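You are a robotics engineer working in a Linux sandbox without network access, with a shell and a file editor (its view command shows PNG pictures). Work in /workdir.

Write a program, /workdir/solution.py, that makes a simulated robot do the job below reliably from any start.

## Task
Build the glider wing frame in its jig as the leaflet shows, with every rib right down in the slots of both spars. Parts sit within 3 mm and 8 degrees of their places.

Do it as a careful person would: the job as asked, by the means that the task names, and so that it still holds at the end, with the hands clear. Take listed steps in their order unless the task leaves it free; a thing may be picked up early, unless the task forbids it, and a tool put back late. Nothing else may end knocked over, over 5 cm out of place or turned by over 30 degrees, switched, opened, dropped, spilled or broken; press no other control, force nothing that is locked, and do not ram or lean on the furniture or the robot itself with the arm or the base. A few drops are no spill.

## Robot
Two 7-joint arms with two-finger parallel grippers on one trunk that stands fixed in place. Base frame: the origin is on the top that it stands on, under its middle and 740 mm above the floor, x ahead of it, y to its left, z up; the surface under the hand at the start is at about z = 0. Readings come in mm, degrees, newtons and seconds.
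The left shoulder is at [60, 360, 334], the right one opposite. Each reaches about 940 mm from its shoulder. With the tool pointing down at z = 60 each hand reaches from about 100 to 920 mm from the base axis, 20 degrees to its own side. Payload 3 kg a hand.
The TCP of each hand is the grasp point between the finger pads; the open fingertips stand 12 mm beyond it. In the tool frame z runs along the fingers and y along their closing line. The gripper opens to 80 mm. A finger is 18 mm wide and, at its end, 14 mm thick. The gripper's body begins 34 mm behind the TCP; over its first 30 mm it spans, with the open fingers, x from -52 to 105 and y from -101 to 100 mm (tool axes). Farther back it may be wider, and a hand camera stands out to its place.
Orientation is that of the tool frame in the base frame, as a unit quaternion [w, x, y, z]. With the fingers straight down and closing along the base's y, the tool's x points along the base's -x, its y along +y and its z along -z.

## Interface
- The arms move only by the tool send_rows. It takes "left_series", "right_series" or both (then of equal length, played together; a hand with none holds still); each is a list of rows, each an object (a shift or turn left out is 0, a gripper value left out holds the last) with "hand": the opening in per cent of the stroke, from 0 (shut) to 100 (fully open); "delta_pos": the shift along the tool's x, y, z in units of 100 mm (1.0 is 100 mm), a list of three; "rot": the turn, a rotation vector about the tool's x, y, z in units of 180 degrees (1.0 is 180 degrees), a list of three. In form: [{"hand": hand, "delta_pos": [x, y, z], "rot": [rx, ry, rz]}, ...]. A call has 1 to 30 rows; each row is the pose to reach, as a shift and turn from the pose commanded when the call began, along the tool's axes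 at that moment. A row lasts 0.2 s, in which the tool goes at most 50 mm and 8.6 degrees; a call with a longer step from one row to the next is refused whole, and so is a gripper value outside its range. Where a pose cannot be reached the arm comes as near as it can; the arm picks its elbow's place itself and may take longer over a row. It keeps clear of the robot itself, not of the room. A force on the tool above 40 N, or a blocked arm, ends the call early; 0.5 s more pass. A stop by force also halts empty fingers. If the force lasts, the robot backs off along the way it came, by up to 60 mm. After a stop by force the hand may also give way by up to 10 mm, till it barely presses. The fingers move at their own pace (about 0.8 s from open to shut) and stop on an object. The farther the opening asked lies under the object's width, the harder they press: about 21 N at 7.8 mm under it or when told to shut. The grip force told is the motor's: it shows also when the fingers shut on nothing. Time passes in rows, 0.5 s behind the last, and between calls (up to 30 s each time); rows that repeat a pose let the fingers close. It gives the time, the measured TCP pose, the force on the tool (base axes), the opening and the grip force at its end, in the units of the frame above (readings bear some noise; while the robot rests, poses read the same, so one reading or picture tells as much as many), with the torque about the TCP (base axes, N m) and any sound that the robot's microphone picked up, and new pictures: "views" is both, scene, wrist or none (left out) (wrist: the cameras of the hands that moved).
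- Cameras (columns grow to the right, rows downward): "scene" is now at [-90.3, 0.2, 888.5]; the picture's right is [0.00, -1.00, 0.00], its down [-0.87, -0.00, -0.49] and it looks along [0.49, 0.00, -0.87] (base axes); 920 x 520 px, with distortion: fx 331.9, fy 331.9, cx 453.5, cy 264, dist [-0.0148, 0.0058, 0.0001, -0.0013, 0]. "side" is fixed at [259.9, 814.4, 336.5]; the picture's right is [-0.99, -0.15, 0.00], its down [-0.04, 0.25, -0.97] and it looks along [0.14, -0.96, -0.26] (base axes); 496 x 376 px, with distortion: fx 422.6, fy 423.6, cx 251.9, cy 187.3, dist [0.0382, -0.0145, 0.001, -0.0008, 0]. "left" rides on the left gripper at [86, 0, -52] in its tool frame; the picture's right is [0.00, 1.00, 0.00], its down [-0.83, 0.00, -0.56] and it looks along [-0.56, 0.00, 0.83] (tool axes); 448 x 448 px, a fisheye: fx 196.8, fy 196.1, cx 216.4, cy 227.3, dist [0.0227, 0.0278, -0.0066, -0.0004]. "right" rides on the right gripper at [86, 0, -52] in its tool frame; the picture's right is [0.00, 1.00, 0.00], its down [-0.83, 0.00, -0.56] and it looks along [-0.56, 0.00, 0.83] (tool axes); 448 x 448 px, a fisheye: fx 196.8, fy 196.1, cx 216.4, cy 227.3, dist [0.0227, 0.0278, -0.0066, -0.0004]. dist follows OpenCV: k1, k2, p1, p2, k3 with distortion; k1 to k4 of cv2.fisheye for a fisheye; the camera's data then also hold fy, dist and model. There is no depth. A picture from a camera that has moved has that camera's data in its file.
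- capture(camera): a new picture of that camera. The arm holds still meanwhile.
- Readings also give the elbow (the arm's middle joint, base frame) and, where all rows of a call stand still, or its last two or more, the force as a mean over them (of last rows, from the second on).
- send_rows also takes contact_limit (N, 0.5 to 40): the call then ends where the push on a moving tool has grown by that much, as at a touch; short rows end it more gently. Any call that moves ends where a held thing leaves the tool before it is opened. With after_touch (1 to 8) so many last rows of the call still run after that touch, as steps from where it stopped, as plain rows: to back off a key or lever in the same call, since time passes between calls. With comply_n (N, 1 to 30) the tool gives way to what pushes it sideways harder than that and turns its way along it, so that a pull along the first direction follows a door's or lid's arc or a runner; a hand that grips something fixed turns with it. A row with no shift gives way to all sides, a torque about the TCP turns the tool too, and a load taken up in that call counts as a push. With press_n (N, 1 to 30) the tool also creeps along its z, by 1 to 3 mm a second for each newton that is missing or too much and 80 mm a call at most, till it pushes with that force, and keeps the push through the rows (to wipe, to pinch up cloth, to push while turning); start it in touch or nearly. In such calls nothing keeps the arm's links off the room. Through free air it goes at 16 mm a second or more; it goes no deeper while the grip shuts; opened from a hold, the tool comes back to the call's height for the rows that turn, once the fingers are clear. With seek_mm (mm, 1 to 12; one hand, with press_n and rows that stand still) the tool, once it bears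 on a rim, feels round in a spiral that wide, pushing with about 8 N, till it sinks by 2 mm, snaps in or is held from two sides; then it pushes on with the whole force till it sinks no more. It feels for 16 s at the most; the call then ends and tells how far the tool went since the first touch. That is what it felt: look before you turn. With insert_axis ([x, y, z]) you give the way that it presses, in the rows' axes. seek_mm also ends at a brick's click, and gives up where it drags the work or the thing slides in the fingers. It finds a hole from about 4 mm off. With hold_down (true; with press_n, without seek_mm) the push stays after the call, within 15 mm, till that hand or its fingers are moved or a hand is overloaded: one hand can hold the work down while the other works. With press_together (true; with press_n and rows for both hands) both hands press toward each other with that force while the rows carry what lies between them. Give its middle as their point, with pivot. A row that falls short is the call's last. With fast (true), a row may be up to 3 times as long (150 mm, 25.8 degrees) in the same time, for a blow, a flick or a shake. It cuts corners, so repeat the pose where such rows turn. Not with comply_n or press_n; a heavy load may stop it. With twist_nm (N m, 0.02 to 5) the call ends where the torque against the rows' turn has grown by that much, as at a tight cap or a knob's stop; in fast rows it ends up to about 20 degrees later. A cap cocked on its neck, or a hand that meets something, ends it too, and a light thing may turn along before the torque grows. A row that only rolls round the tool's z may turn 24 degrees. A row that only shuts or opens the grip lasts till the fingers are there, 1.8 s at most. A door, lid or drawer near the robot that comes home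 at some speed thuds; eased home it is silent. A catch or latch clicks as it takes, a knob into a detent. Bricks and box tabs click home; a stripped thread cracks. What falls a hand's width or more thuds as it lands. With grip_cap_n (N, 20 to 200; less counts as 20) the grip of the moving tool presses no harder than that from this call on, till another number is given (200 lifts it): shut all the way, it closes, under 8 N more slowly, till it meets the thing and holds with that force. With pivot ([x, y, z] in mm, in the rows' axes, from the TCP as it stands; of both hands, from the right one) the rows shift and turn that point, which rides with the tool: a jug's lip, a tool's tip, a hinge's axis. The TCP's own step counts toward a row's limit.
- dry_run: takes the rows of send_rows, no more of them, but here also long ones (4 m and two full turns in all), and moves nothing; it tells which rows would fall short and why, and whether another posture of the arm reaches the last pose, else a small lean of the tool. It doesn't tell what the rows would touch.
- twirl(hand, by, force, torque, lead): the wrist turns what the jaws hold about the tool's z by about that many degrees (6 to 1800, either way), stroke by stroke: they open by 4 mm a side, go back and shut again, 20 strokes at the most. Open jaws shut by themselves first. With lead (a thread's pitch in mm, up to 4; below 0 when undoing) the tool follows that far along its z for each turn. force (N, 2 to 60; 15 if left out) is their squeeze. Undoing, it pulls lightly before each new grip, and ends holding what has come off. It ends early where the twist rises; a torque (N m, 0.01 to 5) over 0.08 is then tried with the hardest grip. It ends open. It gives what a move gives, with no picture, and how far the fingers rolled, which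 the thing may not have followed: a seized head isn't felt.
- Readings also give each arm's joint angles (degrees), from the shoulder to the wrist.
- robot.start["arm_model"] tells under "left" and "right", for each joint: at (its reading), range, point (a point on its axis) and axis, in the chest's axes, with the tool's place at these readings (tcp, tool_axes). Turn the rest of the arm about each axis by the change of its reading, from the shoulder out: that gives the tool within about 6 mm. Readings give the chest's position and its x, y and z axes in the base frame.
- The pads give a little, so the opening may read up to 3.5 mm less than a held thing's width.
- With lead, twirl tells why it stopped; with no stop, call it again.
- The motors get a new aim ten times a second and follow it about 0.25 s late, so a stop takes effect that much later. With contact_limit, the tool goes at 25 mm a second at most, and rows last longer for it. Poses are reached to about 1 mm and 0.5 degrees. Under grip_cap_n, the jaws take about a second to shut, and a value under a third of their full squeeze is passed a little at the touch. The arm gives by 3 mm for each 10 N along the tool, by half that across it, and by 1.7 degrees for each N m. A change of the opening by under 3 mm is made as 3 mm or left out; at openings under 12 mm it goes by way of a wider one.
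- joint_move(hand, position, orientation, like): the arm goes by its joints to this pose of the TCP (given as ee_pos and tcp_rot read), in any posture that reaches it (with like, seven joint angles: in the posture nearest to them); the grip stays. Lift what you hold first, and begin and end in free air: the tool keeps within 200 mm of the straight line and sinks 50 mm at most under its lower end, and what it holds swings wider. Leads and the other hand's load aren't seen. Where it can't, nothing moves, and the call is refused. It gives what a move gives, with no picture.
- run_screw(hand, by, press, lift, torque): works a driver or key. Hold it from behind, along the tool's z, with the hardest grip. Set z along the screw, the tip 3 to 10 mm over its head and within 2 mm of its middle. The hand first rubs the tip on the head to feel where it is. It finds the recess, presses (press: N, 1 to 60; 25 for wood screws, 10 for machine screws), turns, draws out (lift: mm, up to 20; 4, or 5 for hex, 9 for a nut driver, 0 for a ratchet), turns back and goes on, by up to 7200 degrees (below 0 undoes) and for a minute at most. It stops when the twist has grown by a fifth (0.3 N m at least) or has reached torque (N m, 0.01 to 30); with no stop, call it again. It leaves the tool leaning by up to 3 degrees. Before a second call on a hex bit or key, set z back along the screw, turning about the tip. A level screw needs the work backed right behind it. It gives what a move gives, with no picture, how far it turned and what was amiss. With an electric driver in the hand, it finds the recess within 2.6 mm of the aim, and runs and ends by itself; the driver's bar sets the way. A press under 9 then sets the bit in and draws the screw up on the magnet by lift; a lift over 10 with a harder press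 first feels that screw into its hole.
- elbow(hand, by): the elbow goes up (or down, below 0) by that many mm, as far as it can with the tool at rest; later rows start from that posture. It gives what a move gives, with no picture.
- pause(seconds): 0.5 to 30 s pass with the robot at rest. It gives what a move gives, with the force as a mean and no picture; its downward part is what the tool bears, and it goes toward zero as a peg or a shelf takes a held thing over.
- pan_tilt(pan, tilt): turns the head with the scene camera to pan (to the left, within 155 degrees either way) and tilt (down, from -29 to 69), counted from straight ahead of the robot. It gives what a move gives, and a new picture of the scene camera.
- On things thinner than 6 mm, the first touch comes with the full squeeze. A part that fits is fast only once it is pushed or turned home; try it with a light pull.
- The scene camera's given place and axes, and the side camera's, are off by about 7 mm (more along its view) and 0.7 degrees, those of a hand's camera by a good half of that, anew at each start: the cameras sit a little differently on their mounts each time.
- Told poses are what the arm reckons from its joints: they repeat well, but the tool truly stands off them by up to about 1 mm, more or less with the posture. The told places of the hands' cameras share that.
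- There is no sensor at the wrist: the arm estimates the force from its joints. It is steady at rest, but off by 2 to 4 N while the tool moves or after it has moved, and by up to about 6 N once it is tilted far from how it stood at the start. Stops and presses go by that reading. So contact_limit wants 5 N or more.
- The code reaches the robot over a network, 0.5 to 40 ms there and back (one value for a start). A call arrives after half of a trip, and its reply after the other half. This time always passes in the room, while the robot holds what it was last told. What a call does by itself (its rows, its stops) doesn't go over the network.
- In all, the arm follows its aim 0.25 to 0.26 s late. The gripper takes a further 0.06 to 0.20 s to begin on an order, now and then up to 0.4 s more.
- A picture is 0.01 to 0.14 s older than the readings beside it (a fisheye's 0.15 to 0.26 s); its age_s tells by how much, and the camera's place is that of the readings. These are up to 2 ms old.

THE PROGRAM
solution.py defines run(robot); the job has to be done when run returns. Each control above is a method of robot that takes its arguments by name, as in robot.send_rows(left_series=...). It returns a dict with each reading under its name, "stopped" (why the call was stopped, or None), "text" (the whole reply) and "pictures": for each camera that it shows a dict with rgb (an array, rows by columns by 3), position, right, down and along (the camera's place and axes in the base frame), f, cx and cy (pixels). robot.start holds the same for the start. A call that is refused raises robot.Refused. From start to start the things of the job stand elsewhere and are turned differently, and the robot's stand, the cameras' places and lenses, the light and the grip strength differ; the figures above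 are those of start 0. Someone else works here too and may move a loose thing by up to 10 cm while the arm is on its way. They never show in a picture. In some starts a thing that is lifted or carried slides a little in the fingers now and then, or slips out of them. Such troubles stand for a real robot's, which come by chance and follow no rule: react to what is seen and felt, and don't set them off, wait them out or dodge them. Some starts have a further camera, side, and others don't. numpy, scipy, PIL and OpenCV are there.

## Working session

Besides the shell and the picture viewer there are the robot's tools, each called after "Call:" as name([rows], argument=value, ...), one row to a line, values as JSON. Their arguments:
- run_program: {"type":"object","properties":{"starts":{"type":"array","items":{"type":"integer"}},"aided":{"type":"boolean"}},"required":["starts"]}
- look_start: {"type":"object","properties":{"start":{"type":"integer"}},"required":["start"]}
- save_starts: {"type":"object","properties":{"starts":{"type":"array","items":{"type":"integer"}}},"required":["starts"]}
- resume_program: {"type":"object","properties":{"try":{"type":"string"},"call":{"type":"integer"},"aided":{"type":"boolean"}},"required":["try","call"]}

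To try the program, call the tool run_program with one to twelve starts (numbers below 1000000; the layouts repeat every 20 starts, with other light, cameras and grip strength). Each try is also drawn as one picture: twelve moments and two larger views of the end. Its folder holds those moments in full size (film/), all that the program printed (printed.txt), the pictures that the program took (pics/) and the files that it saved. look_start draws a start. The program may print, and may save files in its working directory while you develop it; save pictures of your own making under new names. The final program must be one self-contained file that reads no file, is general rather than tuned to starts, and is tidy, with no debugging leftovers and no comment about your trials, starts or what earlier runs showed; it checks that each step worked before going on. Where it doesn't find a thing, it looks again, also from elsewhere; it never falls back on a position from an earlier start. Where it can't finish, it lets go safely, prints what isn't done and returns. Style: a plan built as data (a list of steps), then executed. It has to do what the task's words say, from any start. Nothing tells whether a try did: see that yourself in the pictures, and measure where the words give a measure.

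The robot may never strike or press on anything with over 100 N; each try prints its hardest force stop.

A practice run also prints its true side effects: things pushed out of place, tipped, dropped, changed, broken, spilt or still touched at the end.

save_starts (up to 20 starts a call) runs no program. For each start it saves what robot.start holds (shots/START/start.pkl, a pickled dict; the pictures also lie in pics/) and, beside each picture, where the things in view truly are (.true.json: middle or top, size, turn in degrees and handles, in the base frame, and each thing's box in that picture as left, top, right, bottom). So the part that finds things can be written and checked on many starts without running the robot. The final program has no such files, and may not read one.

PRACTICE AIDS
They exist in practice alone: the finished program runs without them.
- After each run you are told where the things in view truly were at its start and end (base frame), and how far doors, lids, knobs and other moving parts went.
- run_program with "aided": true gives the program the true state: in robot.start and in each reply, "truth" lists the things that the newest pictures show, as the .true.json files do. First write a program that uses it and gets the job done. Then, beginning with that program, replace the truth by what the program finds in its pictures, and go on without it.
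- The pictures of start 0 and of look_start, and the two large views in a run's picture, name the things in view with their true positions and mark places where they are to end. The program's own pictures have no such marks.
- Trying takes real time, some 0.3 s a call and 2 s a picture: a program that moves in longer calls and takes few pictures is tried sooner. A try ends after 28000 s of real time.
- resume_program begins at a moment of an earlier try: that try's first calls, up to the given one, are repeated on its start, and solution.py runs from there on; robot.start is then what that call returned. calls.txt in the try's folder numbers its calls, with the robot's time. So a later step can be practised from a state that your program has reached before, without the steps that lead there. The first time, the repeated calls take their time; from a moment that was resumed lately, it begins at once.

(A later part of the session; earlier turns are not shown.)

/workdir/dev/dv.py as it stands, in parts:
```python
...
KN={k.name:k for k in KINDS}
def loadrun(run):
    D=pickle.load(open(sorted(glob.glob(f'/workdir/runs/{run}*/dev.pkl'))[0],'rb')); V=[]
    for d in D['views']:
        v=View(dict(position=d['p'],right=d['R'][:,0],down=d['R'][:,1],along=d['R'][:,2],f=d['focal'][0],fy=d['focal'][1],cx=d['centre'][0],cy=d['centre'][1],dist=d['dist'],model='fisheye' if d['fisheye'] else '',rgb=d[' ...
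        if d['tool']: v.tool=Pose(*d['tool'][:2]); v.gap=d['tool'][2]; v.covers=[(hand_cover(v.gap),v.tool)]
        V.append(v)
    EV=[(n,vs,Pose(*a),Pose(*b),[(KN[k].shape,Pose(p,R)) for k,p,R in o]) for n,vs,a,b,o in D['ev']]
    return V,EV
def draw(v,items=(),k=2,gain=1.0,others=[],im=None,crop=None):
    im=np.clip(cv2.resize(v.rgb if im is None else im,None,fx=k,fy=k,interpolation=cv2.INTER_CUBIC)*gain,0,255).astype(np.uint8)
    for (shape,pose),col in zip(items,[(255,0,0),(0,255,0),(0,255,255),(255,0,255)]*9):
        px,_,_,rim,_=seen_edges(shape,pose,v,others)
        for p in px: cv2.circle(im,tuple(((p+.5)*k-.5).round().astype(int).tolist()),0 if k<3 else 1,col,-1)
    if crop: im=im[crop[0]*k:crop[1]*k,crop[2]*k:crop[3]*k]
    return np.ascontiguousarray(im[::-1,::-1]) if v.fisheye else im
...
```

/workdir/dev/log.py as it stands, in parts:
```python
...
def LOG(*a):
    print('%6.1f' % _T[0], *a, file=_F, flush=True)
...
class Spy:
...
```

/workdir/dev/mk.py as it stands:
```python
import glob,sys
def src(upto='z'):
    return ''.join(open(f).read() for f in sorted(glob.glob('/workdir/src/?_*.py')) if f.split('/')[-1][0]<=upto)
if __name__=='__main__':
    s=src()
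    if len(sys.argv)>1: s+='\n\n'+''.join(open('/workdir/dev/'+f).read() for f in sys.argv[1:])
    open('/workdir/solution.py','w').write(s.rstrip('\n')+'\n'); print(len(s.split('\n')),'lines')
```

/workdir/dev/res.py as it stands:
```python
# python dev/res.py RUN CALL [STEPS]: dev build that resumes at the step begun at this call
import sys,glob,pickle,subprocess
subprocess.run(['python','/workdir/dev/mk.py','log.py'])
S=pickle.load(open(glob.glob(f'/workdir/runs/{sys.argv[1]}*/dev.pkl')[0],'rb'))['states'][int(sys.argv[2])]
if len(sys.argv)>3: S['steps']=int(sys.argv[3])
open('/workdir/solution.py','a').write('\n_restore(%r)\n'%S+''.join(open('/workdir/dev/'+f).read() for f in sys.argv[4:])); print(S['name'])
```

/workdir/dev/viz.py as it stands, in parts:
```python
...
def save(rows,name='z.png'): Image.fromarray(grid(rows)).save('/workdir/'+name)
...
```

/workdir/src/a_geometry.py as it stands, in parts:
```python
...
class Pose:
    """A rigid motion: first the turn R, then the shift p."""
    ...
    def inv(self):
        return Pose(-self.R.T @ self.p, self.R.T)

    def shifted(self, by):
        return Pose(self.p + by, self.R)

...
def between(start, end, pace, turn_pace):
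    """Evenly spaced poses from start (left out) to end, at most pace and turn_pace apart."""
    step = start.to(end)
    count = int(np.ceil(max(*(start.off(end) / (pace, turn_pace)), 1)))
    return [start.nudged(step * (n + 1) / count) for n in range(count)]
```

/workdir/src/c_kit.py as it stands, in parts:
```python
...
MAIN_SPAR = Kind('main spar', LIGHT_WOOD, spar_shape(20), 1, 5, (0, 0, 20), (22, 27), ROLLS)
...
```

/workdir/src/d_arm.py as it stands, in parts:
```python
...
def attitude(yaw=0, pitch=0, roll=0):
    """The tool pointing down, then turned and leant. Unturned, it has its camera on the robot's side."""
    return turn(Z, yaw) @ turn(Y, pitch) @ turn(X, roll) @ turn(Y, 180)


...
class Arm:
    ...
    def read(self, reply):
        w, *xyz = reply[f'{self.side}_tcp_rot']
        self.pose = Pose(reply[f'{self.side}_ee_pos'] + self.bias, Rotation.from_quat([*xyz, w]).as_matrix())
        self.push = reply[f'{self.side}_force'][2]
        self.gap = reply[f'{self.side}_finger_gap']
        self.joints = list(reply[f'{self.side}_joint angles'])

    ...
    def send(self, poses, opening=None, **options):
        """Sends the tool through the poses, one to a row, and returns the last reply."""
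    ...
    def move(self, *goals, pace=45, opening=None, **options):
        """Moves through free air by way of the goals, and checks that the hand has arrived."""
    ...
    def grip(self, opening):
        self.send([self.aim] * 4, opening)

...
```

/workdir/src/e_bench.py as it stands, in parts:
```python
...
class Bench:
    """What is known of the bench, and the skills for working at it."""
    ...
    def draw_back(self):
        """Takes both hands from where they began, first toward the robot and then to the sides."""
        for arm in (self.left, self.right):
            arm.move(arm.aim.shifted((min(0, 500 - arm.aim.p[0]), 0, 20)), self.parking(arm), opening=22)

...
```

```bash
cd /workdir; for s in 22 23 25 27; do echo == $s; grep -E "TROUBLE|!!|##" runs/043_start$s/log.txt | cut -c1-250 | head -20; done
```

```text
== 22
 187.7    !! moved main spar [256.0, -105.0, 19.0] -90.0 -> [255.0, -105.0, 19.0] -90.0 0
 277.8    !! moved main spar [255.0, -105.0, 19.0] -90.0 -> [256.0, -105.0, 19.0] -90.0 7
 334.6    !! moved rear spar [317.0, -105.0, 16.0] -90.0 -> [317.0, -105.0, 16.0] -90.0 6
 337.5    !! moved rear spar [317.0, -105.0, 16.0] -90.0 -> [317.0, -105.0, 16.0] -90.0 0
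 347.6    !! moved main spar [256.0, -105.0, 19.0] -90.0 -> [255.0, -105.0, 19.0] -90.0 1
 365.1    !! moved main spar [255.0, -105.0, 19.0] -90.0 -> [256.0, -105.0, 19.0] -90.0 7
 401.8    !! moved wing rib [296.0, -75.0, 26.0] -90.0 -> [294.0, -75.0, 29.0] -90.0 3
 562.3    !! moved main spar [256.0, -105.0, 19.0] -90.0 -> [255.0, -106.0, 19.0] -90.0 1
 614.2    !! moved wing rib [294.0, -75.0, 29.0] -90.0 -> [295.0, -75.0, 26.0] -90.0 0
== 23
  82.5    ## call 46 stopped in row 2 (left hand): the force on the tool passed its limit at 40 N (the readings are from after the stop); the commanded pose is now the measured one []
 188.7    !! moved main spar [255.0, -55.0, 19.0] -90.0 -> [256.0, -55.0, 19.0] -90.0 6
 191.3    !! moved main spar [256.0, -55.0, 19.0] -90.0 -> [255.0, -55.0, 19.0] -90.0 0
 814.0    ## call 586 stopped in row 4 (left hand): the force on the tool passed its limit at 40 N (the readings are from after the stop); the commanded pose is now the measured one []
== 25
 458.9    !! moved main spar [255.0, -55.0, 21.0] -90.0 -> [256.0, -55.0, 19.0] -90.0 8
 574.0    !! moved wing rib [291.0, 35.0, 23.0] -90.0 -> [292.0, 34.0, 26.0] -90.0 2
 652.2    !! moved main spar [256.0, -55.0, 19.0] -90.0 -> [255.0, -55.0, 19.0] -90.0 2
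 658.6    !! moved wing rib [295.0, -85.0, 24.0] -90.0 -> [295.0, -85.0, 27.0] -90.0 2
 667.9    !! moved main spar [255.0, -55.0, 19.0] -90.0 -> [255.0, -55.0, 23.0] -90.0 0
 667.9    !! moved wing rib [292.0, 34.0, 26.0] -90.0 -> [291.0, 35.0, 29.0] -90.0 2
 667.9    !! moved wing rib [295.0, -25.0, 26.0] -90.0 -> [294.0, -25.0, 30.0] -90.0 1
 670.9    !! moved main spar [255.0, -55.0, 23.0] -90.0 -> [255.0, -56.0, 20.0] -90.0 0
 670.9    !! moved wing rib [291.0, 35.0, 29.0] -90.0 -> [291.0, 34.0, 26.0] -90.0 2
 670.9    !! moved wing rib [294.0, -25.0, 30.0] -90.0 -> [295.0, -26.0, 27.0] -90.0 1
 931.0    !! moved leaflet [642.0, -67.0, 133.0] -89.0 -> [651.0, -62.0, 133.0] -88.0 0
 931.0    ## call 666 None ['the right forearm leant on something, up to 9 N']
 967.0    ## call 691 stopped in row 10 (right hand): the arm was blocked (forearm on something outside); the commanded pose is now the measured one ['the right forearm leant on something, up to 22 N']
 967.0 TROUBLE the right hand did not arrive (stopped in row 10 (right hand): the arm was blocked (forearm on something outside); the commanded pose is now the measured one)
 967.9    ## call 692 stopped in row 1 (right hand): the arm was blocked (forearm on something outside); the commanded pose is now the measured one ['the right forearm leant on something, up to 38 N']
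 967.9 TROUBLE the right hand did not arrive (stopped in row 1 (right hand): the arm was blocked (forearm on something outside); the commanded pose is now the measured one)
 968.7    ## call 693 stopped in row 1 (right hand): the arm was blocked (forearm on something outside); the commanded pose is now the measured one ['the right forearm leant on something, up to 40 N']
 968.7 TROUBLE the right hand did not arrive (stopped in row 1 (right hand): the arm was blocked (forearm on something outside); the commanded pose is now the measured one)
 969.7    ## call 694 stopped in row 1 (right hand): the arm was blocked (forearm on something outside); the commanded pose is now the measured one ['the right forearm leant on something, up to 43 N']
 969.7 TROUBLE the right hand did not arrive (stopped in row 1 (right hand): the arm was blocked (forearm on something outside); the commanded pose is now the measured one)
== 27
 461.7    !! moved main spar [255.0, -55.0, 19.0] -90.0 -> [256.0, -55.0, 20.0] -90.0 6
 619.1    !! moved wing rib [291.0, 34.0, 25.0] -90.0 -> [291.0, 35.0, 28.0] -90.0 1
 730.7    !! moved main spar [256.0, -55.0, 20.0] -90.0 -> [255.0, -55.0, 19.0] -90.0 0
```

```bash
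cd /workdir; for s in 24 26 22; do echo == $s; grep -E "^(5[6-9]|6[0-4]) " runs/043_start$s/trace.txt | cut -c1-220; done; sed -n 58,66p runs/043_start24/calls.txt | cut -c1-300;  sed -n 58,66p runs/043_start26/calls.txt | cut -c1-300; grep -h "took" runs/043*/log.txt | awk '{$1="";print}' | sort | cut -c1-100
```

```text
== 24
56 left 108.1 [495.0, -55.3, 70.5] [0.141, 0.693, 0.692, 0.141] elbow [271.9, 245.9, 555.1] [20.6, 33.6, 22.8, 119.2, -70.9, 27.9, 11.9] [-0.7, -0.7, -3.4] 27.6
57 left 109.1 [496.0, -55.2, 70.3] [0.141, 0.693, 0.692, 0.141] elbow [271.9, 245.9, 555.1] [20.6, 33.7, 22.8, 119.0, -70.8, 27.9, 11.7] [-1.5, 0.2, -3.9] 27.6
58 left 111.4 [513.7, -55.5, 29.7] [0.141, 0.693, 0.692, 0.141] elbow [294.0, 234.3, 524.0] [22.3, 40.4, 19.5, 113.8, -75.2, 26.5, 14.2] [-0.3, -0.8, -1.5] 27.6
59 left 113.2 [513.8, -55.6, 30.0] [0.142, 0.693, 0.692, 0.141] elbow [294.0, 234.3, 524.0] [22.3, 40.4, 19.5, 113.8, -75.2, 26.5, 14.2] [0.6, -1.0, -0.6] 4.4
60 left 114.3 [507.6, -54.7, 43.6] [0.141, 0.693, 0.692, 0.141] elbow [286.9, 238.0, 535.2] [21.8, 38.0, 20.4, 115.7, -73.8, 26.8, 13.4] [-1.0, 0.4, -1.2] 4.4
61 left 115.2 [496.6, -54.5, 70.5] [0.141, 0.693, 0.692, 0.141] elbow [273.9, 249.0, 554.1] [19.4, 33.9, 23.9, 119.0, -71.4, 28.4, 11.9] [-0.8, 0.4, -3.4] 4.4
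62 left 116.5 [399.1, -54.6, 72.4] [0.085, 0.703, 0.701, 0.084] elbow [250.1, 255.9, 579.2] [17.2, 28.3, 31.2, 130.0, -59.8, 27.6, 8.4] [1.3, -1.5, -1.5] 0.0
63 left 118.4 [390.7, -54.6, 106.5] [0.084, 0.704, 0.7, 0.084] elbow [226.0, 267.8, 599.8] [14.3, 22.7, 35.7, 132.7, -52.9, 29.1, 3.6] [-1.8, -0.4, -3.5] 0.0
64 left 121.5 [520.5, 285.3, 259.7] [0.0, 0.0, 1.0, 0.0] elbow [92.1, 333.8, 658.0] [-14.5, -9.1, 23.6, 139.7, 4.8, 48.8, 5.6] [-0.9, -1.4, -1.6] 0.0
== 26
56 left 108.9 [500.3, -54.9, 70.6] [0.114, 0.701, 0.694, 0.117] elbow [280.0, 255.1, 550.9] [17.0, 34.9, 26.1, 118.1, -63.9, 29.0, 3.2] [1.2, 2.5, 3.6] 22.4
57 left 109.8 [500.4, -55.0, 70.6] [0.114, 0.7, 0.695, 0.117] elbow [281.0, 255.2, 550.9] [16.9, 34.9, 26.2, 118.0, -63.7, 29.1, 3.3] [1.2, 2.5, 3.7] 22.4
58 left 110.8 [500.5, -54.8, 71.4] [0.117, 0.7, 0.696, 0.113] elbow [280.0, 255.9, 551.0] [16.7, 34.7, 26.2, 118.3, -63.7, 28.5, 3.4] [0.0, 3.2, 0.5] 22.4
59 left 113.5 [515.1, -55.4, 29.1] [0.12, 0.699, 0.695, 0.115] elbow [303.0, 245.1, 520.0] [18.3, 41.7, 23.3, 113.2, -69.6, 27.3, 7.0] [-0.3, 2.9, 2.8] 22.4
60 left 115.3 [515.4, -55.0, 29.1] [0.12, 0.699, 0.696, 0.116] elbow [303.0, 245.1, 520.0] [18.3, 41.7, 23.3, 113.3, -69.7, 27.3, 7.1] [0.7, 2.9, 3.7] 4.4
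61 left 116.4 [510.7, -55.6, 43.0] [0.119, 0.7, 0.695, 0.116] elbow [296.1, 249.0, 529.9] [17.7, 39.5, 24.4, 114.9, -68.1, 27.8, 6.2] [-0.2, 2.7, -0.1] 4.4
62 left 117.5 [500.3, -55.2, 71.3] [0.12, 0.699, 0.695, 0.116] elbow [281.0, 256.9, 551.1] [16.3, 34.9, 26.6, 118.2, -65.0, 28.7, 4.4] [-0.4, 1.7, 1.3] 0.0
63 left 119.5 [489.0, -55.1, 104.3] [0.12, 0.699, 0.695, 0.116] elbow [262.0, 264.8, 573.0] [14.6, 29.7, 29.6, 121.5, -60.5, 29.9, 1.7] [1.0, 2.7, 0.1] 0.0
64 left 122.5 [523.4, 283.4, 259.0] [0.001, 0.001, 1.0, -0.003] elbow [96.1, 336.0, 658.1] [-13.9, -8.5, 23.1, 139.2, 4.8, 48.6, 5.6] [-0.2, 0.9, 0.6] 0.0
== 22
56 left 104.8 [495.8, -105.2, 72.1] [0.14, 0.692, 0.694, 0.141] elbow [275.0, 222.0, 538.1] [25.4, 37.7, 23.1, 111.7, -65.9, 32.2, 9.5] [-0.7, -1.1, 0.2] 27.4
57 left 107.1 [514.3, -105.3, 30.8] [0.14, 0.692, 0.694, 0.141] elbow [292.9, 209.9, 505.9] [26.9, 44.2, 20.1, 106.6, -69.2, 30.5, 11.0] [-0.2, -0.3, 1.0] 27.4
58 left 108.8 [514.4, -105.3, 31.1] [0.14, 0.692, 0.694, 0.142] elbow [292.9, 210.0, 507.1] [26.9, 44.2, 20.1, 106.6, -69.3, 30.5, 11.0] [0.6, -0.9, 1.6] 4.5
59 left 109.9 [508.5, -104.2, 45.0] [0.14, 0.692, 0.694, 0.141] elbow [286.8, 214.0, 517.8] [26.4, 41.9, 20.9, 108.5, -68.1, 30.9, 10.5] [0.0, -0.6, -1.0] 4.5
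60 left 110.8 [496.6, -104.1, 72.0] [0.14, 0.692, 0.694, 0.141] elbow [277.0, 225.0, 536.9] [24.3, 37.9, 24.2, 111.7, -66.7, 32.7, 9.8] [0.8, -0.9, 0.0] 4.5
61 left 113.3 [255.4, -107.7, 74.8] [0.001, 0.703, 0.711, 0.001] elbow [240.0, 237.0, 577.0] [19.2, 30.2, 44.1, 132.9, -42.3, 31.5, 7.4] [-0.6, 0.3, 0.3] 3.8
62 left 114.8 [255.4, -107.4, 50.3] [0.001, 0.704, 0.71, 0.001] elbow [249.0, 225.1, 563.0] [22.4, 33.3, 39.9, 131.7, -46.2, 29.5, 10.1] [0.3, -0.9, 1.5] 3.8
63 left 115.7 [255.4, -107.2, 50.4] [0.001, 0.703, 0.711, 0.001] elbow [249.0, 225.1, 563.0] [22.4, 33.3, 39.9, 131.8, -46.2, 29.5, 10.1] [0.3, -0.9, 1.3] 3.8
64 left 116.8 [255.3, -106.0, 51.2] [-0.002, 0.706, 0.708, -0.001] elbow [249.8, 226.9, 564.0] [21.7, 33.3, 40.5, 131.9, -45.6, 29.7, 9.0] [0.6, -0.5, 0.8] 3.8
58 111.4 s send_rows
59 113.2 s send_rows
60 114.3 s send_rows
61 115.2 s send_rows
62 116.5 s send_rows
63 118.4 s send_rows
64 121.5 s send_rows
65 122.7 s pan_tilt
66 128.7 s send_rows
58 110.8 s send_rows
59 113.5 s send_rows
60 115.3 s send_rows
61 116.4 s send_rows
62 117.5 s send_rows
63 119.5 s send_rows
64 122.5 s send_rows
65 123.7 s pan_tilt
66 128.9 s send_rows
 took blue rib gap 5.5 slip [-0.19 0. 0.16 0. 0.22 0. ] call 346
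 took blue rib gap 5.5 slip [-0.34 0. 0.07 0. 0.22 0. ] call 411
 took blue rib gap 5.6 slip [ 0.51 0. -0.54 0. -0.14 0. ] call 367
 took blue rib gap 5.6 slip [-0.21 0. -0.51 0. -0.25 0. ] call 419
 took blue rib gap 5.6 slip [-0.27 0. 0.08 0. -0.14 0. ] call 351
 took blue rib gap 5.6 slip [-0.87 0. 0.36 0. 0.22 0. ] call 433
 took blue rib gap 5.8 slip [-0.17 0. -0.59 0. -0.01 0. ] call 362
 took blue rib gap 5.8 slip [-0.36 0. 0.01 0. 0.11 0. ] call 476
 took carbon tube gap 6.8 slip [-0.19 0. 0.04 0. -0.16 0. ] call 641
 took carbon tube gap 6.8 slip [-0.23 0. 0.03 0. 0. 0. ] call 668
 took carbon tube gap 6.9 slip [0.18 0. 0.21 0. 0.16 0. ] call 671
 took carbon tube gap 7.0 slip [ 0.03 0. 0.54 0. -0.16 0. ] call 598
 took main spar gap 4.1 slip [ 0.04 0. -0.15 0. -0.03 0. ] call 61
 took main spar gap 4.3 slip [-0.33 0. -0.22 0. 0.3 0. ] call 62
 took main spar gap 4.4 slip [-0.17 0. -0.16 0. 0.15 0. ] call 61
 took main spar gap 4.4 slip [-0.58 0. -0.29 0. 0.01 0. ] call 61
 took main spar gap 4.5 slip [-0.56 0. -0.19 0. -0.09 0. ] call 60
 took orange rib gap 5.5 slip [ 0.04 0. -0.04 0. 0.11 0. ] call 88
 took orange rib gap 5.5 slip [-0.24 0. -0.49 0. 0.11 0. ] call 153
 took orange rib gap 5.6 slip [ 0.01 0. -0.3 0. -0.01 0. ] call 152
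 took orange rib gap 5.6 slip [ 0.01 0. 0.23 0. -0.14 0. ] call 89
 took orange rib gap 5.6 slip [-0.06 0. -0.35 0. -0.25 0. ] call 152
 took orange rib gap 5.6 slip [-0.07 0. 0.57 0. -0.14 0. ] call 87
 took orange rib gap 5.8 slip [ 0.22 0. -0.54 0. -0.01 0. ] call 151
 took orange rib gap 5.8 slip [ 0.23 0. -0.22 0. -0.01 0. ] call 86
 took rear spar gap 4.1 slip [ 0.01 0. -0.28 0. -0.17 0. ] call 37
 took rear spar gap 4.4 slip [ 0.01 0. -0.16 0. -0.12 0. ] call 36
 took rear spar gap 4.4 slip [0.32 0. 0.23 0. 0.05 0. ] call 36
 took rear spar gap 4.5 slip [ 0.23 0. 0.46 0. -0.02 0. ] call 36
 took rear spar gap 4.5 slip [-0.17 0. 0.76 0. -0.05 0. ] call 35
 took rear spar gap 4.7 slip [ 0.31 0. 0.52 0. -0.01 0. ] call 36
 took servo saddle gap 11.6 slip [ 0.42 0. 0.21 0. -0.06 0. ] call 633
 took servo saddle gap 11.8 slip [ 0.05 0. -0.01 0. -0. 0. ] call 698
 took servo saddle gap 11.8 slip [-0.44 0. -0.02 0. 0.32 0. ] call 715
 took servo saddle gap 12.4 slip [-0.04 0. -0.01 0. -0.21 0. ] call 669
 took servo saddle gap 51.6 slip [ 0.05 0. 0.42 0. -0.03 0. ] call 702
 took white rib gap 5.4 slip [-0.02 0. 0.17 0. -0.01 0. ] call 213
 took white rib gap 5.5 slip [ 0.24 0. -0.33 0. -0.01 0. ] call 216
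 took white rib gap 5.5 slip [-0.97 0. -0.5 0. 0.45 0. ] call 283
 took white rib gap 5.6 slip [ 0.05 0. 0.76 0. -0.25 0. ] call 217
 took white rib gap 5.6 slip [ 0.15 0. -0.1 0. 0.1 0. ] call 287
 took white rib gap 5.6 slip [-0.29 0. -0.03 0. 0.11 0. ] call 283
 took white rib gap 5.6 slip [0.25 0. 0.34 0. 0.11 0. ] call 214
 took white rib gap 5.8 slip [ 0.03 0. -0.25 0. -0.14 0. ] call 300
```

```bash
cd /workdir; cat > dev/t17.py <<'E'
from dv import *
V,EV=loadrun('043_start24'); W,_=loadrun('043_start26')
save([[draw(V[15],[],2,1.2),draw(V[16],[],2,1.2)],[draw(W[15],[],2,1.2),draw(W[16],[],2,1.2)]])
E
cd dev; python t17.py
```

```text
(no output)
```

View /workdir/z.png

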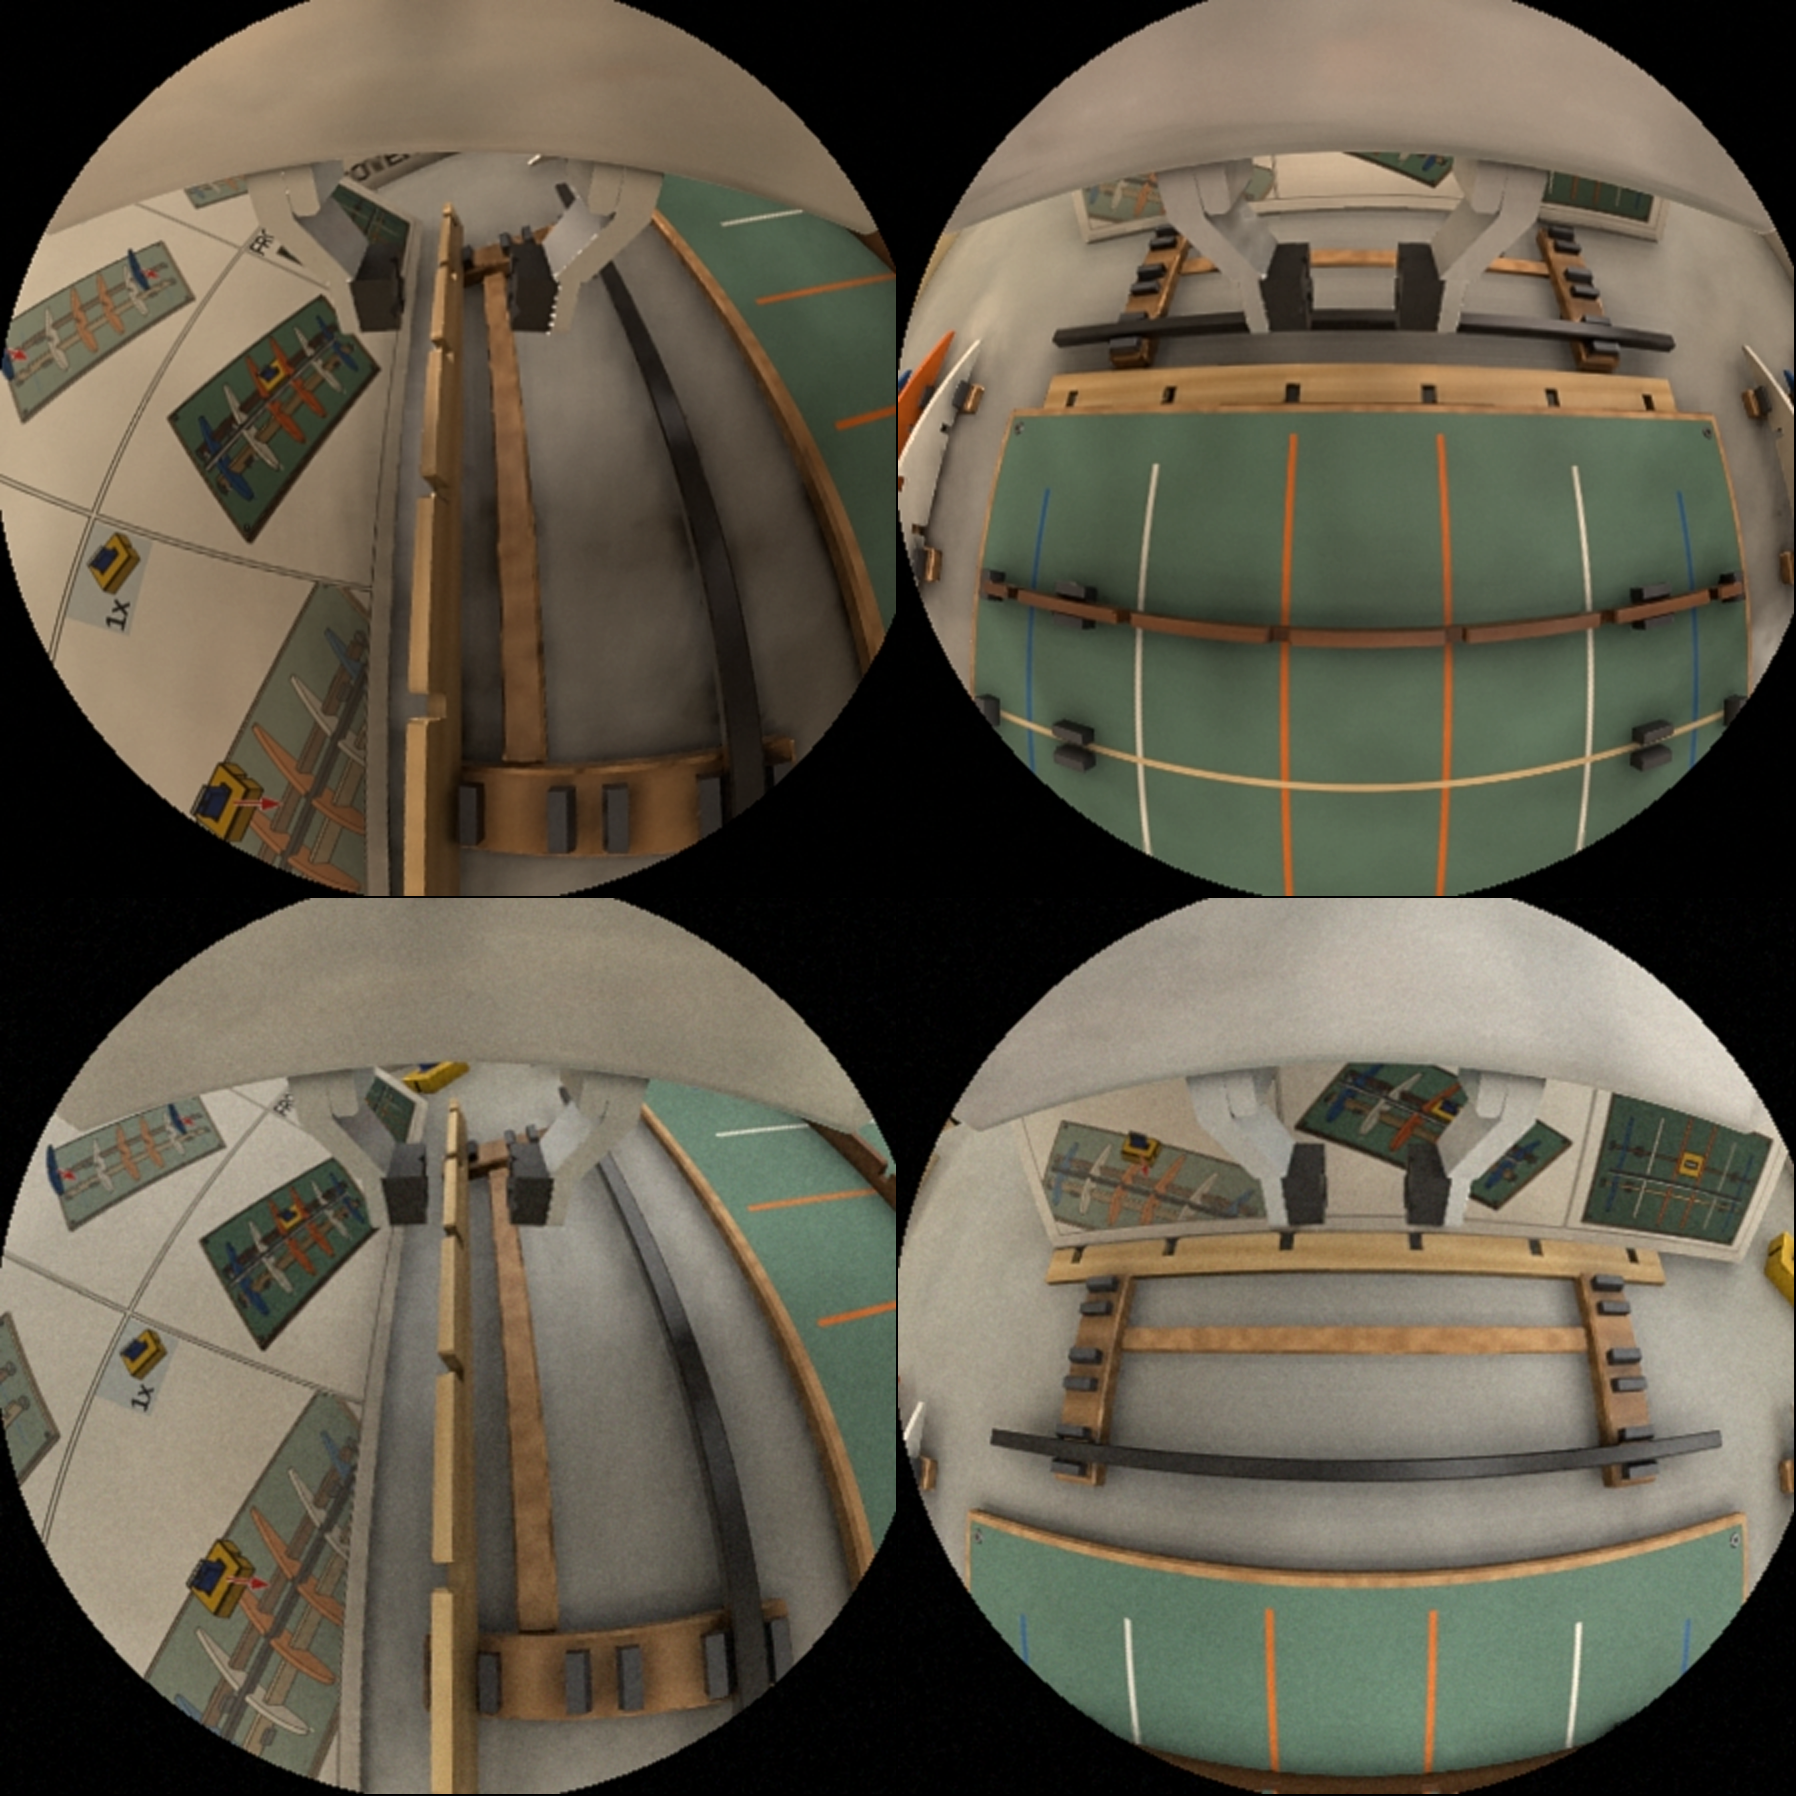

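```bash
cd /workdir
cat > dev/t18.py <<'E'
# how far parts have moved in the fingers, by line_up / level
from dv import *
import re
for run in sys.argv[1:]:
    V,EV=loadrun(run); L=open(glob.glob(f'/workdir/runs/{run}/log.txt')[0]).read().split('\n')
    out=[]
    for i,(n,vs,a,b,o) in enumerate(EV):
        v=V[vs[0]]
        if n in KN and hasattr(v,'gap') and v.gap<KN[n].width+1.5 and np.linalg.norm(v.tool.p-b(KN[n].grip))<25:
            g=b.inv()(v.tool.p)-KN[n].grip
            out.append('%s %.0f,%.0f,p%.0f'%(n[:4],g[0],g[2],np.degrees(np.arcsin((b.R.T@v.tool.R)[0,2]))))
    print(run,' | '.join(out))
E
cd dev; python t18.py 043_start22 043_start23 043_start24 043_start25 043_start26 043_start27 036_start12 036_start14 036_start19 038_start1 038_start19 036_start1 035_start8 035_start0
```

```text
043_start22 rear -0,-1,p-0 | main -0,7,p-0 | oran -1,-0,p-14 | oran -2,1,p-14 | whit -1,9,p-14 | whit -1,0,p-14 | blue -0,1,p-14 | blue -0,0,p-14 | carb -0,-0,p0 | serv -2,0,p3
043_start23 rear 0,0,p-0 | main -0,1,p0 | oran -1,-0,p-14 | oran 0,1,p-14 | whit -0,0,p-14 | whit 0,0,p-14 | blue 1,0,p-14 | blue 1,-1,p-14 | carb 0,-0,p-0 | serv -2,-0,p3
043_start24 rear -1,-1,p0
043_start25 rear 0,-0,p-1 | main 0,1,p0 | oran -0,-1,p-14 | oran -1,0,p-14 | whit 0,-1,p-14 | whit -0,0,p-14 | blue -0,0,p-14 | blue 1,-2,p-14 | carb 0,-0,p-0 | serv 1,-2,p19
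043_start26 rear -1,-0,p0
043_start27 rear 0,0,p0 | main -0,0,p0 | oran -0,0,p-14 | oran -1,1,p-14 | whit -1,-0,p-14 | whit -0,-0,p-14 | blue -0,-0,p-14 | blue 1,0,p-14 | carb 0,-0,p0 | serv -1,-0,p3
036_start12 rear 0,-0,p0 | rear 6,-4,p3 | main -1,0,p0 | main 5,-3,p2 | oran -3,1,p-14 | oran -2,-0,p-12 | oran -3,-0,p-14 | oran -3,-0,p-14 | whit -3,-0,p-14 | whit -3,-2,p-10 | whit -3,-0,p-14 | whit -3,-0,p-13 | blue -3,0,p-14 | blue -3,-2,p-11 | blue -3,-0,p-14 | blue -3,-2,p-10 | blue -2,-2,p-10 | blue -3,-1,p-8 | blue -3,-1,p-7 | blue -3,-1,p-6 | carb -0,-0,p-0 | carb -1,-4,p4 | serv 0,1,p0 | serv 4,6,p-6 | serv 3,7,p-6 | serv -1,9,p-2
036_start14 rear -0,0,p0 | rear -0,0,p-1 | main 0,0,p0 | main 1,1,p-1 | oran -3,-0,p-14 | oran -3,-0,p-14 | oran -5,0,p-14 | oran -5,0,p-14 | whit -3,0,p-14 | whit -3,-0,p-14 | whit -3,0,p-14 | whit -5,1,p-7 | blue -3,0,p-14 | blue -3,0,p-14 | blue -4,1,p-14 | blue -4,-0,p-7 | carb -0,-0,p0 | carb -1,1,p3 | serv -0,-1,p-0 | serv -2,-0,p5
036_start19 rear 0,0,p0 | rear 1,-1,p-6 | main -0,0,p-0 | main -1,2,p-3 | oran -3,-0,p-14 | oran -3,0,p-13 | oran -4,-0,p-14 | oran -6,0,p-13 | oran -3,0,p-15 | oran -6,0,p-13 | whit -3,0,p-14 | whit -3,0,p-14 | whit -3,0,p-14 | whit 5,-5,p-21 | whit -3,0,p-14 | whit -4,-0,p-18 | whit -4,-0,p-14 | whit -5,-0,p-12 | blue -3,0,p-14 | blue -3,0,p-15 | blue -4,0,p-14 | blue -2,-3,p-21 | carb -0,0,p0 | carb 0,1,p-2 | serv 0,0,p20 | serv 1,-2,p20 | serv 0,-2,p20 | serv -2,-0,p12
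038_start1 rear 0,-0,p-0 | main -0,-0,p-0 | oran -0,-0,p-14 | oran 0,0,p-14 | whit -1,0,p-14 | whit -1,-0,p-14 | blue -0,-0,p-14 | blue -1,-0,p-14
038_start19 rear 1,0,p-2 | main 1,0,p0 | oran 0,-0,p-14 | oran -2,-0,p-14 | whit 1,-0,p-14
036_start1 rear -0,-0,p0 | rear -0,-0,p0 | main -0,-0,p-0 | main -0,-0,p-0 | oran -4,-0,p-14 | oran -4,-0,p-14 | oran -3,-0,p-14 | oran -4,-1,p-11 | whit -4,1,p-14 | whit -4,1,p-14 | whit -5,-0,p-14 | whit -5,-1,p-13 | blue -3,-0,p-14 | blue -3,-1,p-13 | blue -4,-0,p-14 | blue -4,-2,p-9
035_start8 rear -0,-1,p-0 | rear -1,-1,p0 | main 0,1,p0 | main 0,1,p0 | oran -3,0,p-14 | oran -5,-0,p-7 | oran -5,-1,p-14 | oran -4,-1,p-15 | whit -5,-0,p-14 | whit -4,-2,p-12 | whit -3,-0,p-14 | whit -5,-1,p-7 | blue -4,0,p-14 | blue -4,-2,p-10 | blue -4,0,p-14 | blue -4,-2,p-10 | blue -4,0,p-14 | blue -4,-1,p-11 | carb 0,-0,p0 | carb 0,-0,p0 | serv 0,0,p-0 | serv -2,1,p5
035_start0 rear -0,0,p-0 | rear 0,-0,p0 | main -1,0,p0 | main -1,0,p0 | oran -3,0,p-14 | oran -4,-2,p-11 | oran -5,-1,p-14 | oran -5,-1,p-14 | whit -3,0,p-14 | whit -3,-1,p-11 | whit -3,0,p-14 | whit -3,-1,p-13 | whit -4,0,p-14 | whit -5,-1,p-13 | blue -3,1,p-14 | blue -3,1,p-14 | blue -3,-0,p-14 | blue -3,-3,p-7 | carb 0,-0,p1 | carb 0,-0,p1 | serv 0,-1,p11 | serv -1,0,p14
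```

```bash
cd /workdir; cat > dev/o_deep.py <<'E'

MAIN_SPAR.grip = (0, 0, 14)
_see = Spy.see
def see(s, r):
    _see(s, r)
    for t in r.get('truth') or []:
        if t['name'] == 'main spar' and _F and r['left_finger_gap'] < 8: LOG('      spar-tcp', np.array(t['centre']) - r['left_ee_pos'], t['tilt'], r['left_finger_gap'])
Spy.see = see
E
python dev/res.py 043_start26 52 1 o_deep.py
```

```text
1381 lines
main spar into the jig
```

Call:
resume_program(try="043_start26", call=52, aided=true)

```text
start 26: the program ran to its end; ended at 152 s after 40 calls; force stops 0; side effects: none; picture: runs/044_start26/film.png
truly, at the start (base frame, mm): main spar middle [521.0, -55.0, 20.0], turned -90.0 degrees; rear spar middle [485.0, -55.0, 17.0], turned -90.0 degrees; wing rib middle [367.0, 290.0, 22.0], turned -90.0 degrees; wing rib middle [375.0, 245.0, 24.0], turned -90.0 degrees; wing rib middle [371.0, 200.0, 23.0], turned -90.0 degrees; wing rib middle [371.0, -310.0, 23.0], turned -90.0 degrees; wing rib middle [367.0, -355.0, 22.0], turned -90.0 degrees; wing rib middle [375.0, -400.0, 24.0], turned -90.0 degrees; carbon tube middle [449.0, -55.0, 14.0], turned -90.0 degrees; servo saddle middle [548.0, -368.0, 20.0], turned 46.0 degrees; leaflet middle [652.0, -93.0, 133.0], turned -91.0 degrees; film carton middle [500.0, -530.0, 30.0], turned -180.0 degrees; balsa carton middle [500.0, 420.0, 30.0], turned 0.0 degrees
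truly, at the end (base frame, mm): main spar middle [255.0, -55.0, 19.0], turned -90.0 degrees; rear spar middle [317.0, -55.0, 16.0], turned -90.0 degrees; wing rib middle [367.0, 290.0, 22.0], turned -90.0 degrees; wing rib middle [375.0, 245.0, 24.0], turned -90.0 degrees; wing rib middle [371.0, 200.0, 23.0], turned -90.0 degrees; wing rib middle [371.0, -310.0, 23.0], turned -90.0 degrees; wing rib middle [367.0, -355.0, 22.0], turned -90.0 degrees; wing rib middle [375.0, -400.0, 24.0], turned -90.0 degrees; carbon tube middle [449.0, -55.0, 14.0], turned -90.0 degrees; servo saddle middle [548.0, -368.0, 20.0], turned 46.0 degrees; film carton middle [500.0, -530.0, 30.0], turned -180.0 degrees; leaflet middle [652.0, -93.0, 133.0], turned -91.0 degrees
The wing frame is built.
```

```bash
cd /workdir; cut -c1-200 runs/044_start26/log.txt | tail -n +7; sed -n 6,16p runs/044_start26/trace.txt | cut -c1-70
```

```text
 101.5     grasp ('[517.1 -55.2  24.2][ 23.   -0.  -90.3]', 22)
 108.2     refine main spar v [1] [521.4 -55.3   9.9][-0.  -0.1 89.6] step [-0.12 -0.    0.02  0.02 -0.01  0.02] share 0.86
 108.2     grasp ('[516.8 -55.3  24.2][ 23.   -0.  -90.4]', 27)
 112.3    ## call 7 stopped in row 6 (left hand): the force on the tool changed by as much as was asked; the commanded pose now lies on the row's line, as far along as the tool got []
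 114.0       spar-tcp [ 1.9  0.1 -5.7] 23 4.4
 115.2       spar-tcp [ 1.3 -0.2 -5.8] 23 4.4
 116.1       spar-tcp [  7.9   0.7 -18.3] 23 3.9
 116.1   took main spar gap 3.9 slip [ 0.14  0.   -1.7   0.    0.08  0.  ] call 10
 118.5       spar-tcp [ -0.3  -0.3 -20. ] 0 3.9
 120.0       spar-tcp [ -0.5   0.4 -20. ] 1 3.9
 121.0       spar-tcp [ -0.8   0.4 -20.2] 1 3.9
 121.0     refine main spar v [2] [255.6 -58.2  34.4][  0.2  -1.4 -90.5] step [ 0.04 -0.15 -0.21  0.15 -0.05 -0.15] share 0.54
 121.0   home [255.5 -52.4  18.9][ -0.2   1.4 -90.3] gap 3.9 call 13
 122.7       spar-tcp [ -0.8  -0.2 -18.7] 1 3.9
 123.7       spar-tcp [ -0.7   0.8 -18.7] 1 3.9
 124.6       spar-tcp [ -0.5   0.7 -18.4] 0 3.9
 125.6       spar-tcp [ -0.5   0.3 -17.1] 0 3.9
 126.5       spar-tcp [ -0.6  -0.7 -16.6] 0 3.9
 127.9       spar-tcp [ -0.8  -0.4 -16.8] 1 3.9
 127.9     press 255,-52 -> 16.7 | 18.8/-8 18.5/1 17.2/4 16.7/13 16.9/-13 | xy [ 0.14 -1.86]
 128.8       spar-tcp [ -1.    0.5 -16.5] 1 3.9
 129.7       spar-tcp [ -0.8   0.2 -16.8] 1 3.9
 130.6       spar-tcp [ -0.8   0.2 -16.8] 1 3.9
 130.6     refine main spar v [3] [255.7 -55.4  23. ][  0.1  -0.4 -90.6] step [ 0.02  0.09 -0.09 -0.01  0.05 -0.08] share 0.54
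 130.6   home [255.4 -53.9  25.8][ -0.1   1.9 -90.2] gap 3.9 call 22
 131.9       spar-tcp [  0.    0.8 -16.3] 2 3.9
 132.8       spar-tcp [  0.    0.7 -16.3] 2 3.9
 133.8       spar-tcp [  0.    0.7 -16.3] 2 3.9
 134.7       spar-tcp [ -0.1   0.6 -16.3] 2 3.9
 134.7     press 255,-52 -> 14.5 | 14.5/5 14.5/14 14.5/-3 | xy [-0.36 -0.29]
 135.9       spar-tcp [ -0.2  -0.2 -16.5] 2 3.9
 136.7       spar-tcp [  0.3   0.3 -16.7] 2 3.9
 137.7       spar-tcp [  0.    0.3 -16.9] 2 3.9
 137.7     refine main spar v [4] [255.1 -54.1  21.2][  0.1  -2.4 -90.4] step [ 0.01  0.09 -0.   -0.08  0.08 -0.12] share 0.83
 137.7   home [255.2 -55.2  32.7][ -0.    4.1 -90.1] gap 3.9 call 29
 139.0       spar-tcp [ -0.3   0.8 -16.7] 4 3.9
 139.9       spar-tcp [ -0.2   0.6 -17.1] 3 3.9
 140.9       spar-tcp [ -0.1   0.3 -16.3] 2 3.9
 141.8       spar-tcp [ -0.3  -0.2 -16.8] 1 3.9
 142.8       spar-tcp [ -0.3   0.9 -17.3] 0 3.9
 143.8       spar-tcp [ -0.3   0.9 -17.3] 0 3.9
 144.7       spar-tcp [ -0.4   0.  -16.7] 0 3.9
 144.7     press 255,-57 -> 3.6 | 11.4/2 8.6/3 5.1/4 3.6/7 3.6/13 4.0/2 | xy [0.09 0.79]
 151.9     refine main spar v [5] [255.5 -55.6   9. ][ 0.2  0.  89.7] step [-0.14 -0.28 -0.04  0.18  0.03  0.06] share 0.82
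 151.9   check main spar off -0.6
 151.9 END cpu 5
6 left 109.6 [499.8, -54.8, 64.6] [0.142, 0.696, 0.69, 0.138] elbow [2
7 left 112.3 [515.8, -54.9, 25.7] [0.141, 0.697, 0.69, 0.138] elbow [2
8 left 114.0 [516.1, -55.1, 25.7] [0.141, 0.696, 0.69, 0.139] elbow [2
9 left 115.2 [510.7, -54.8, 39.8] [0.141, 0.697, 0.69, 0.138] elbow [2
10 left 116.1 [499.1, -54.7, 65.3] [0.142, 0.694, 0.691, 0.146] elbow 
11 left 118.5 [255.3, -55.7, 69.0] [0.001, 0.71, 0.704, 0.001] elbow [
12 left 120.0 [255.5, -55.4, 44.0] [0.0, 0.71, 0.705, 0.0] elbow [242.
13 left 121.0 [255.8, -55.4, 44.2] [0.0, 0.709, 0.705, 0.0] elbow [242
14 left 122.7 [255.8, -54.8, 37.7] [-0.007, 0.709, 0.705, 0.008] elbow
15 left 123.7 [255.7, -54.8, 37.7] [-0.007, 0.708, 0.706, 0.008] elbow
16 left 124.6 [255.5, -54.7, 37.4] [-0.006, 0.709, 0.705, 0.008] elbow
```

```bash
cd /workdir; cat > dev/o_slide.py <<'E'

def run(robot):
    last = {}
    class R:
        start, Refused = robot.start, robot.Refused
        def __getattr__(s, n):
            def f(**k):
                r = getattr(robot, n)(**k); last['r'] = r; return r
            return f
    last['r'] = robot.start
    b = Bench(R()); T = robot.start['truth']
    Y0 = [t for t in T if t['name'] == 'main spar'][0]['centre'][1]
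    b.jig = Pose((255, Y0, 9)); b.leaflet = Pose((550, Y0, 0)); b.draw_back()
    last['r'] = robot.pan_tilt(pan=0, tilt=62)
    arm = b.left; out = []
    def rib(near):
        ts = [t for t in last['r']['truth'] if t['name'] == 'wing rib']
        t = min(ts, key=lambda t: np.linalg.norm(np.array(t['centre']) - near)); return np.array(t['centre'], float), t['tilt']
    n = 0
    for y in (255, 300, 345):
        while n < 10:
            n += 1
            c, _ = rib((371, Y0 + y, 23))
            tool = Pose((c[0] - 6, c[1], 22), attitude())
            arm.move(tool.shifted(100 * Z), tool.shifted(45 * Z), opening=20); arm.move(tool, pace=12); arm.grip(0)
            off = lambda: rib(arm.pose.p)[0] - arm.pose.p
            o0 = off(); rec = []
            for goal, pace in ((tool.shifted(15 * Z), 5), (tool.shifted(45 * Z), 15), (tool.shifted((-110, -y, 70)), 30), (tool.shifted((-110, -y, 45)), 8), (tool.shifted(70 * Z), 30)):
                try: arm.move(goal, pace=pace)
                except Trouble as e: rec.append('T')
                d = off() - o0; rec.append('%.0f' % d[2] + ('(%.0f,%.0f)' % (d[0], rib(arm.pose.p)[1]) if abs(d[0]) > 2 or rib(arm.pose.p)[1] > 2 else ''))
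                if arm.gap < 2: break
            if any(r not in ('0', '-0', '1', '-1') for r in rec): out.append('#%d: %s' % (n, ' '.join(rec)))
            if arm.gap < 2:
                out.append('DROP'); arm.move(arm.aim.shifted(50 * Z), opening=20); break
            home = tool.shifted(-d)
            arm.move(home.shifted(20 * Z), pace=15); arm.send(between(arm.aim, home, 4, 8), contact_limit=10); arm.grip(20); arm.move(home.shifted(50 * Z))
    print(n, 'lifts;', ' | '.join(out))
E
python dev/mk.py o_slide.py
```

```text
1303 lines
```

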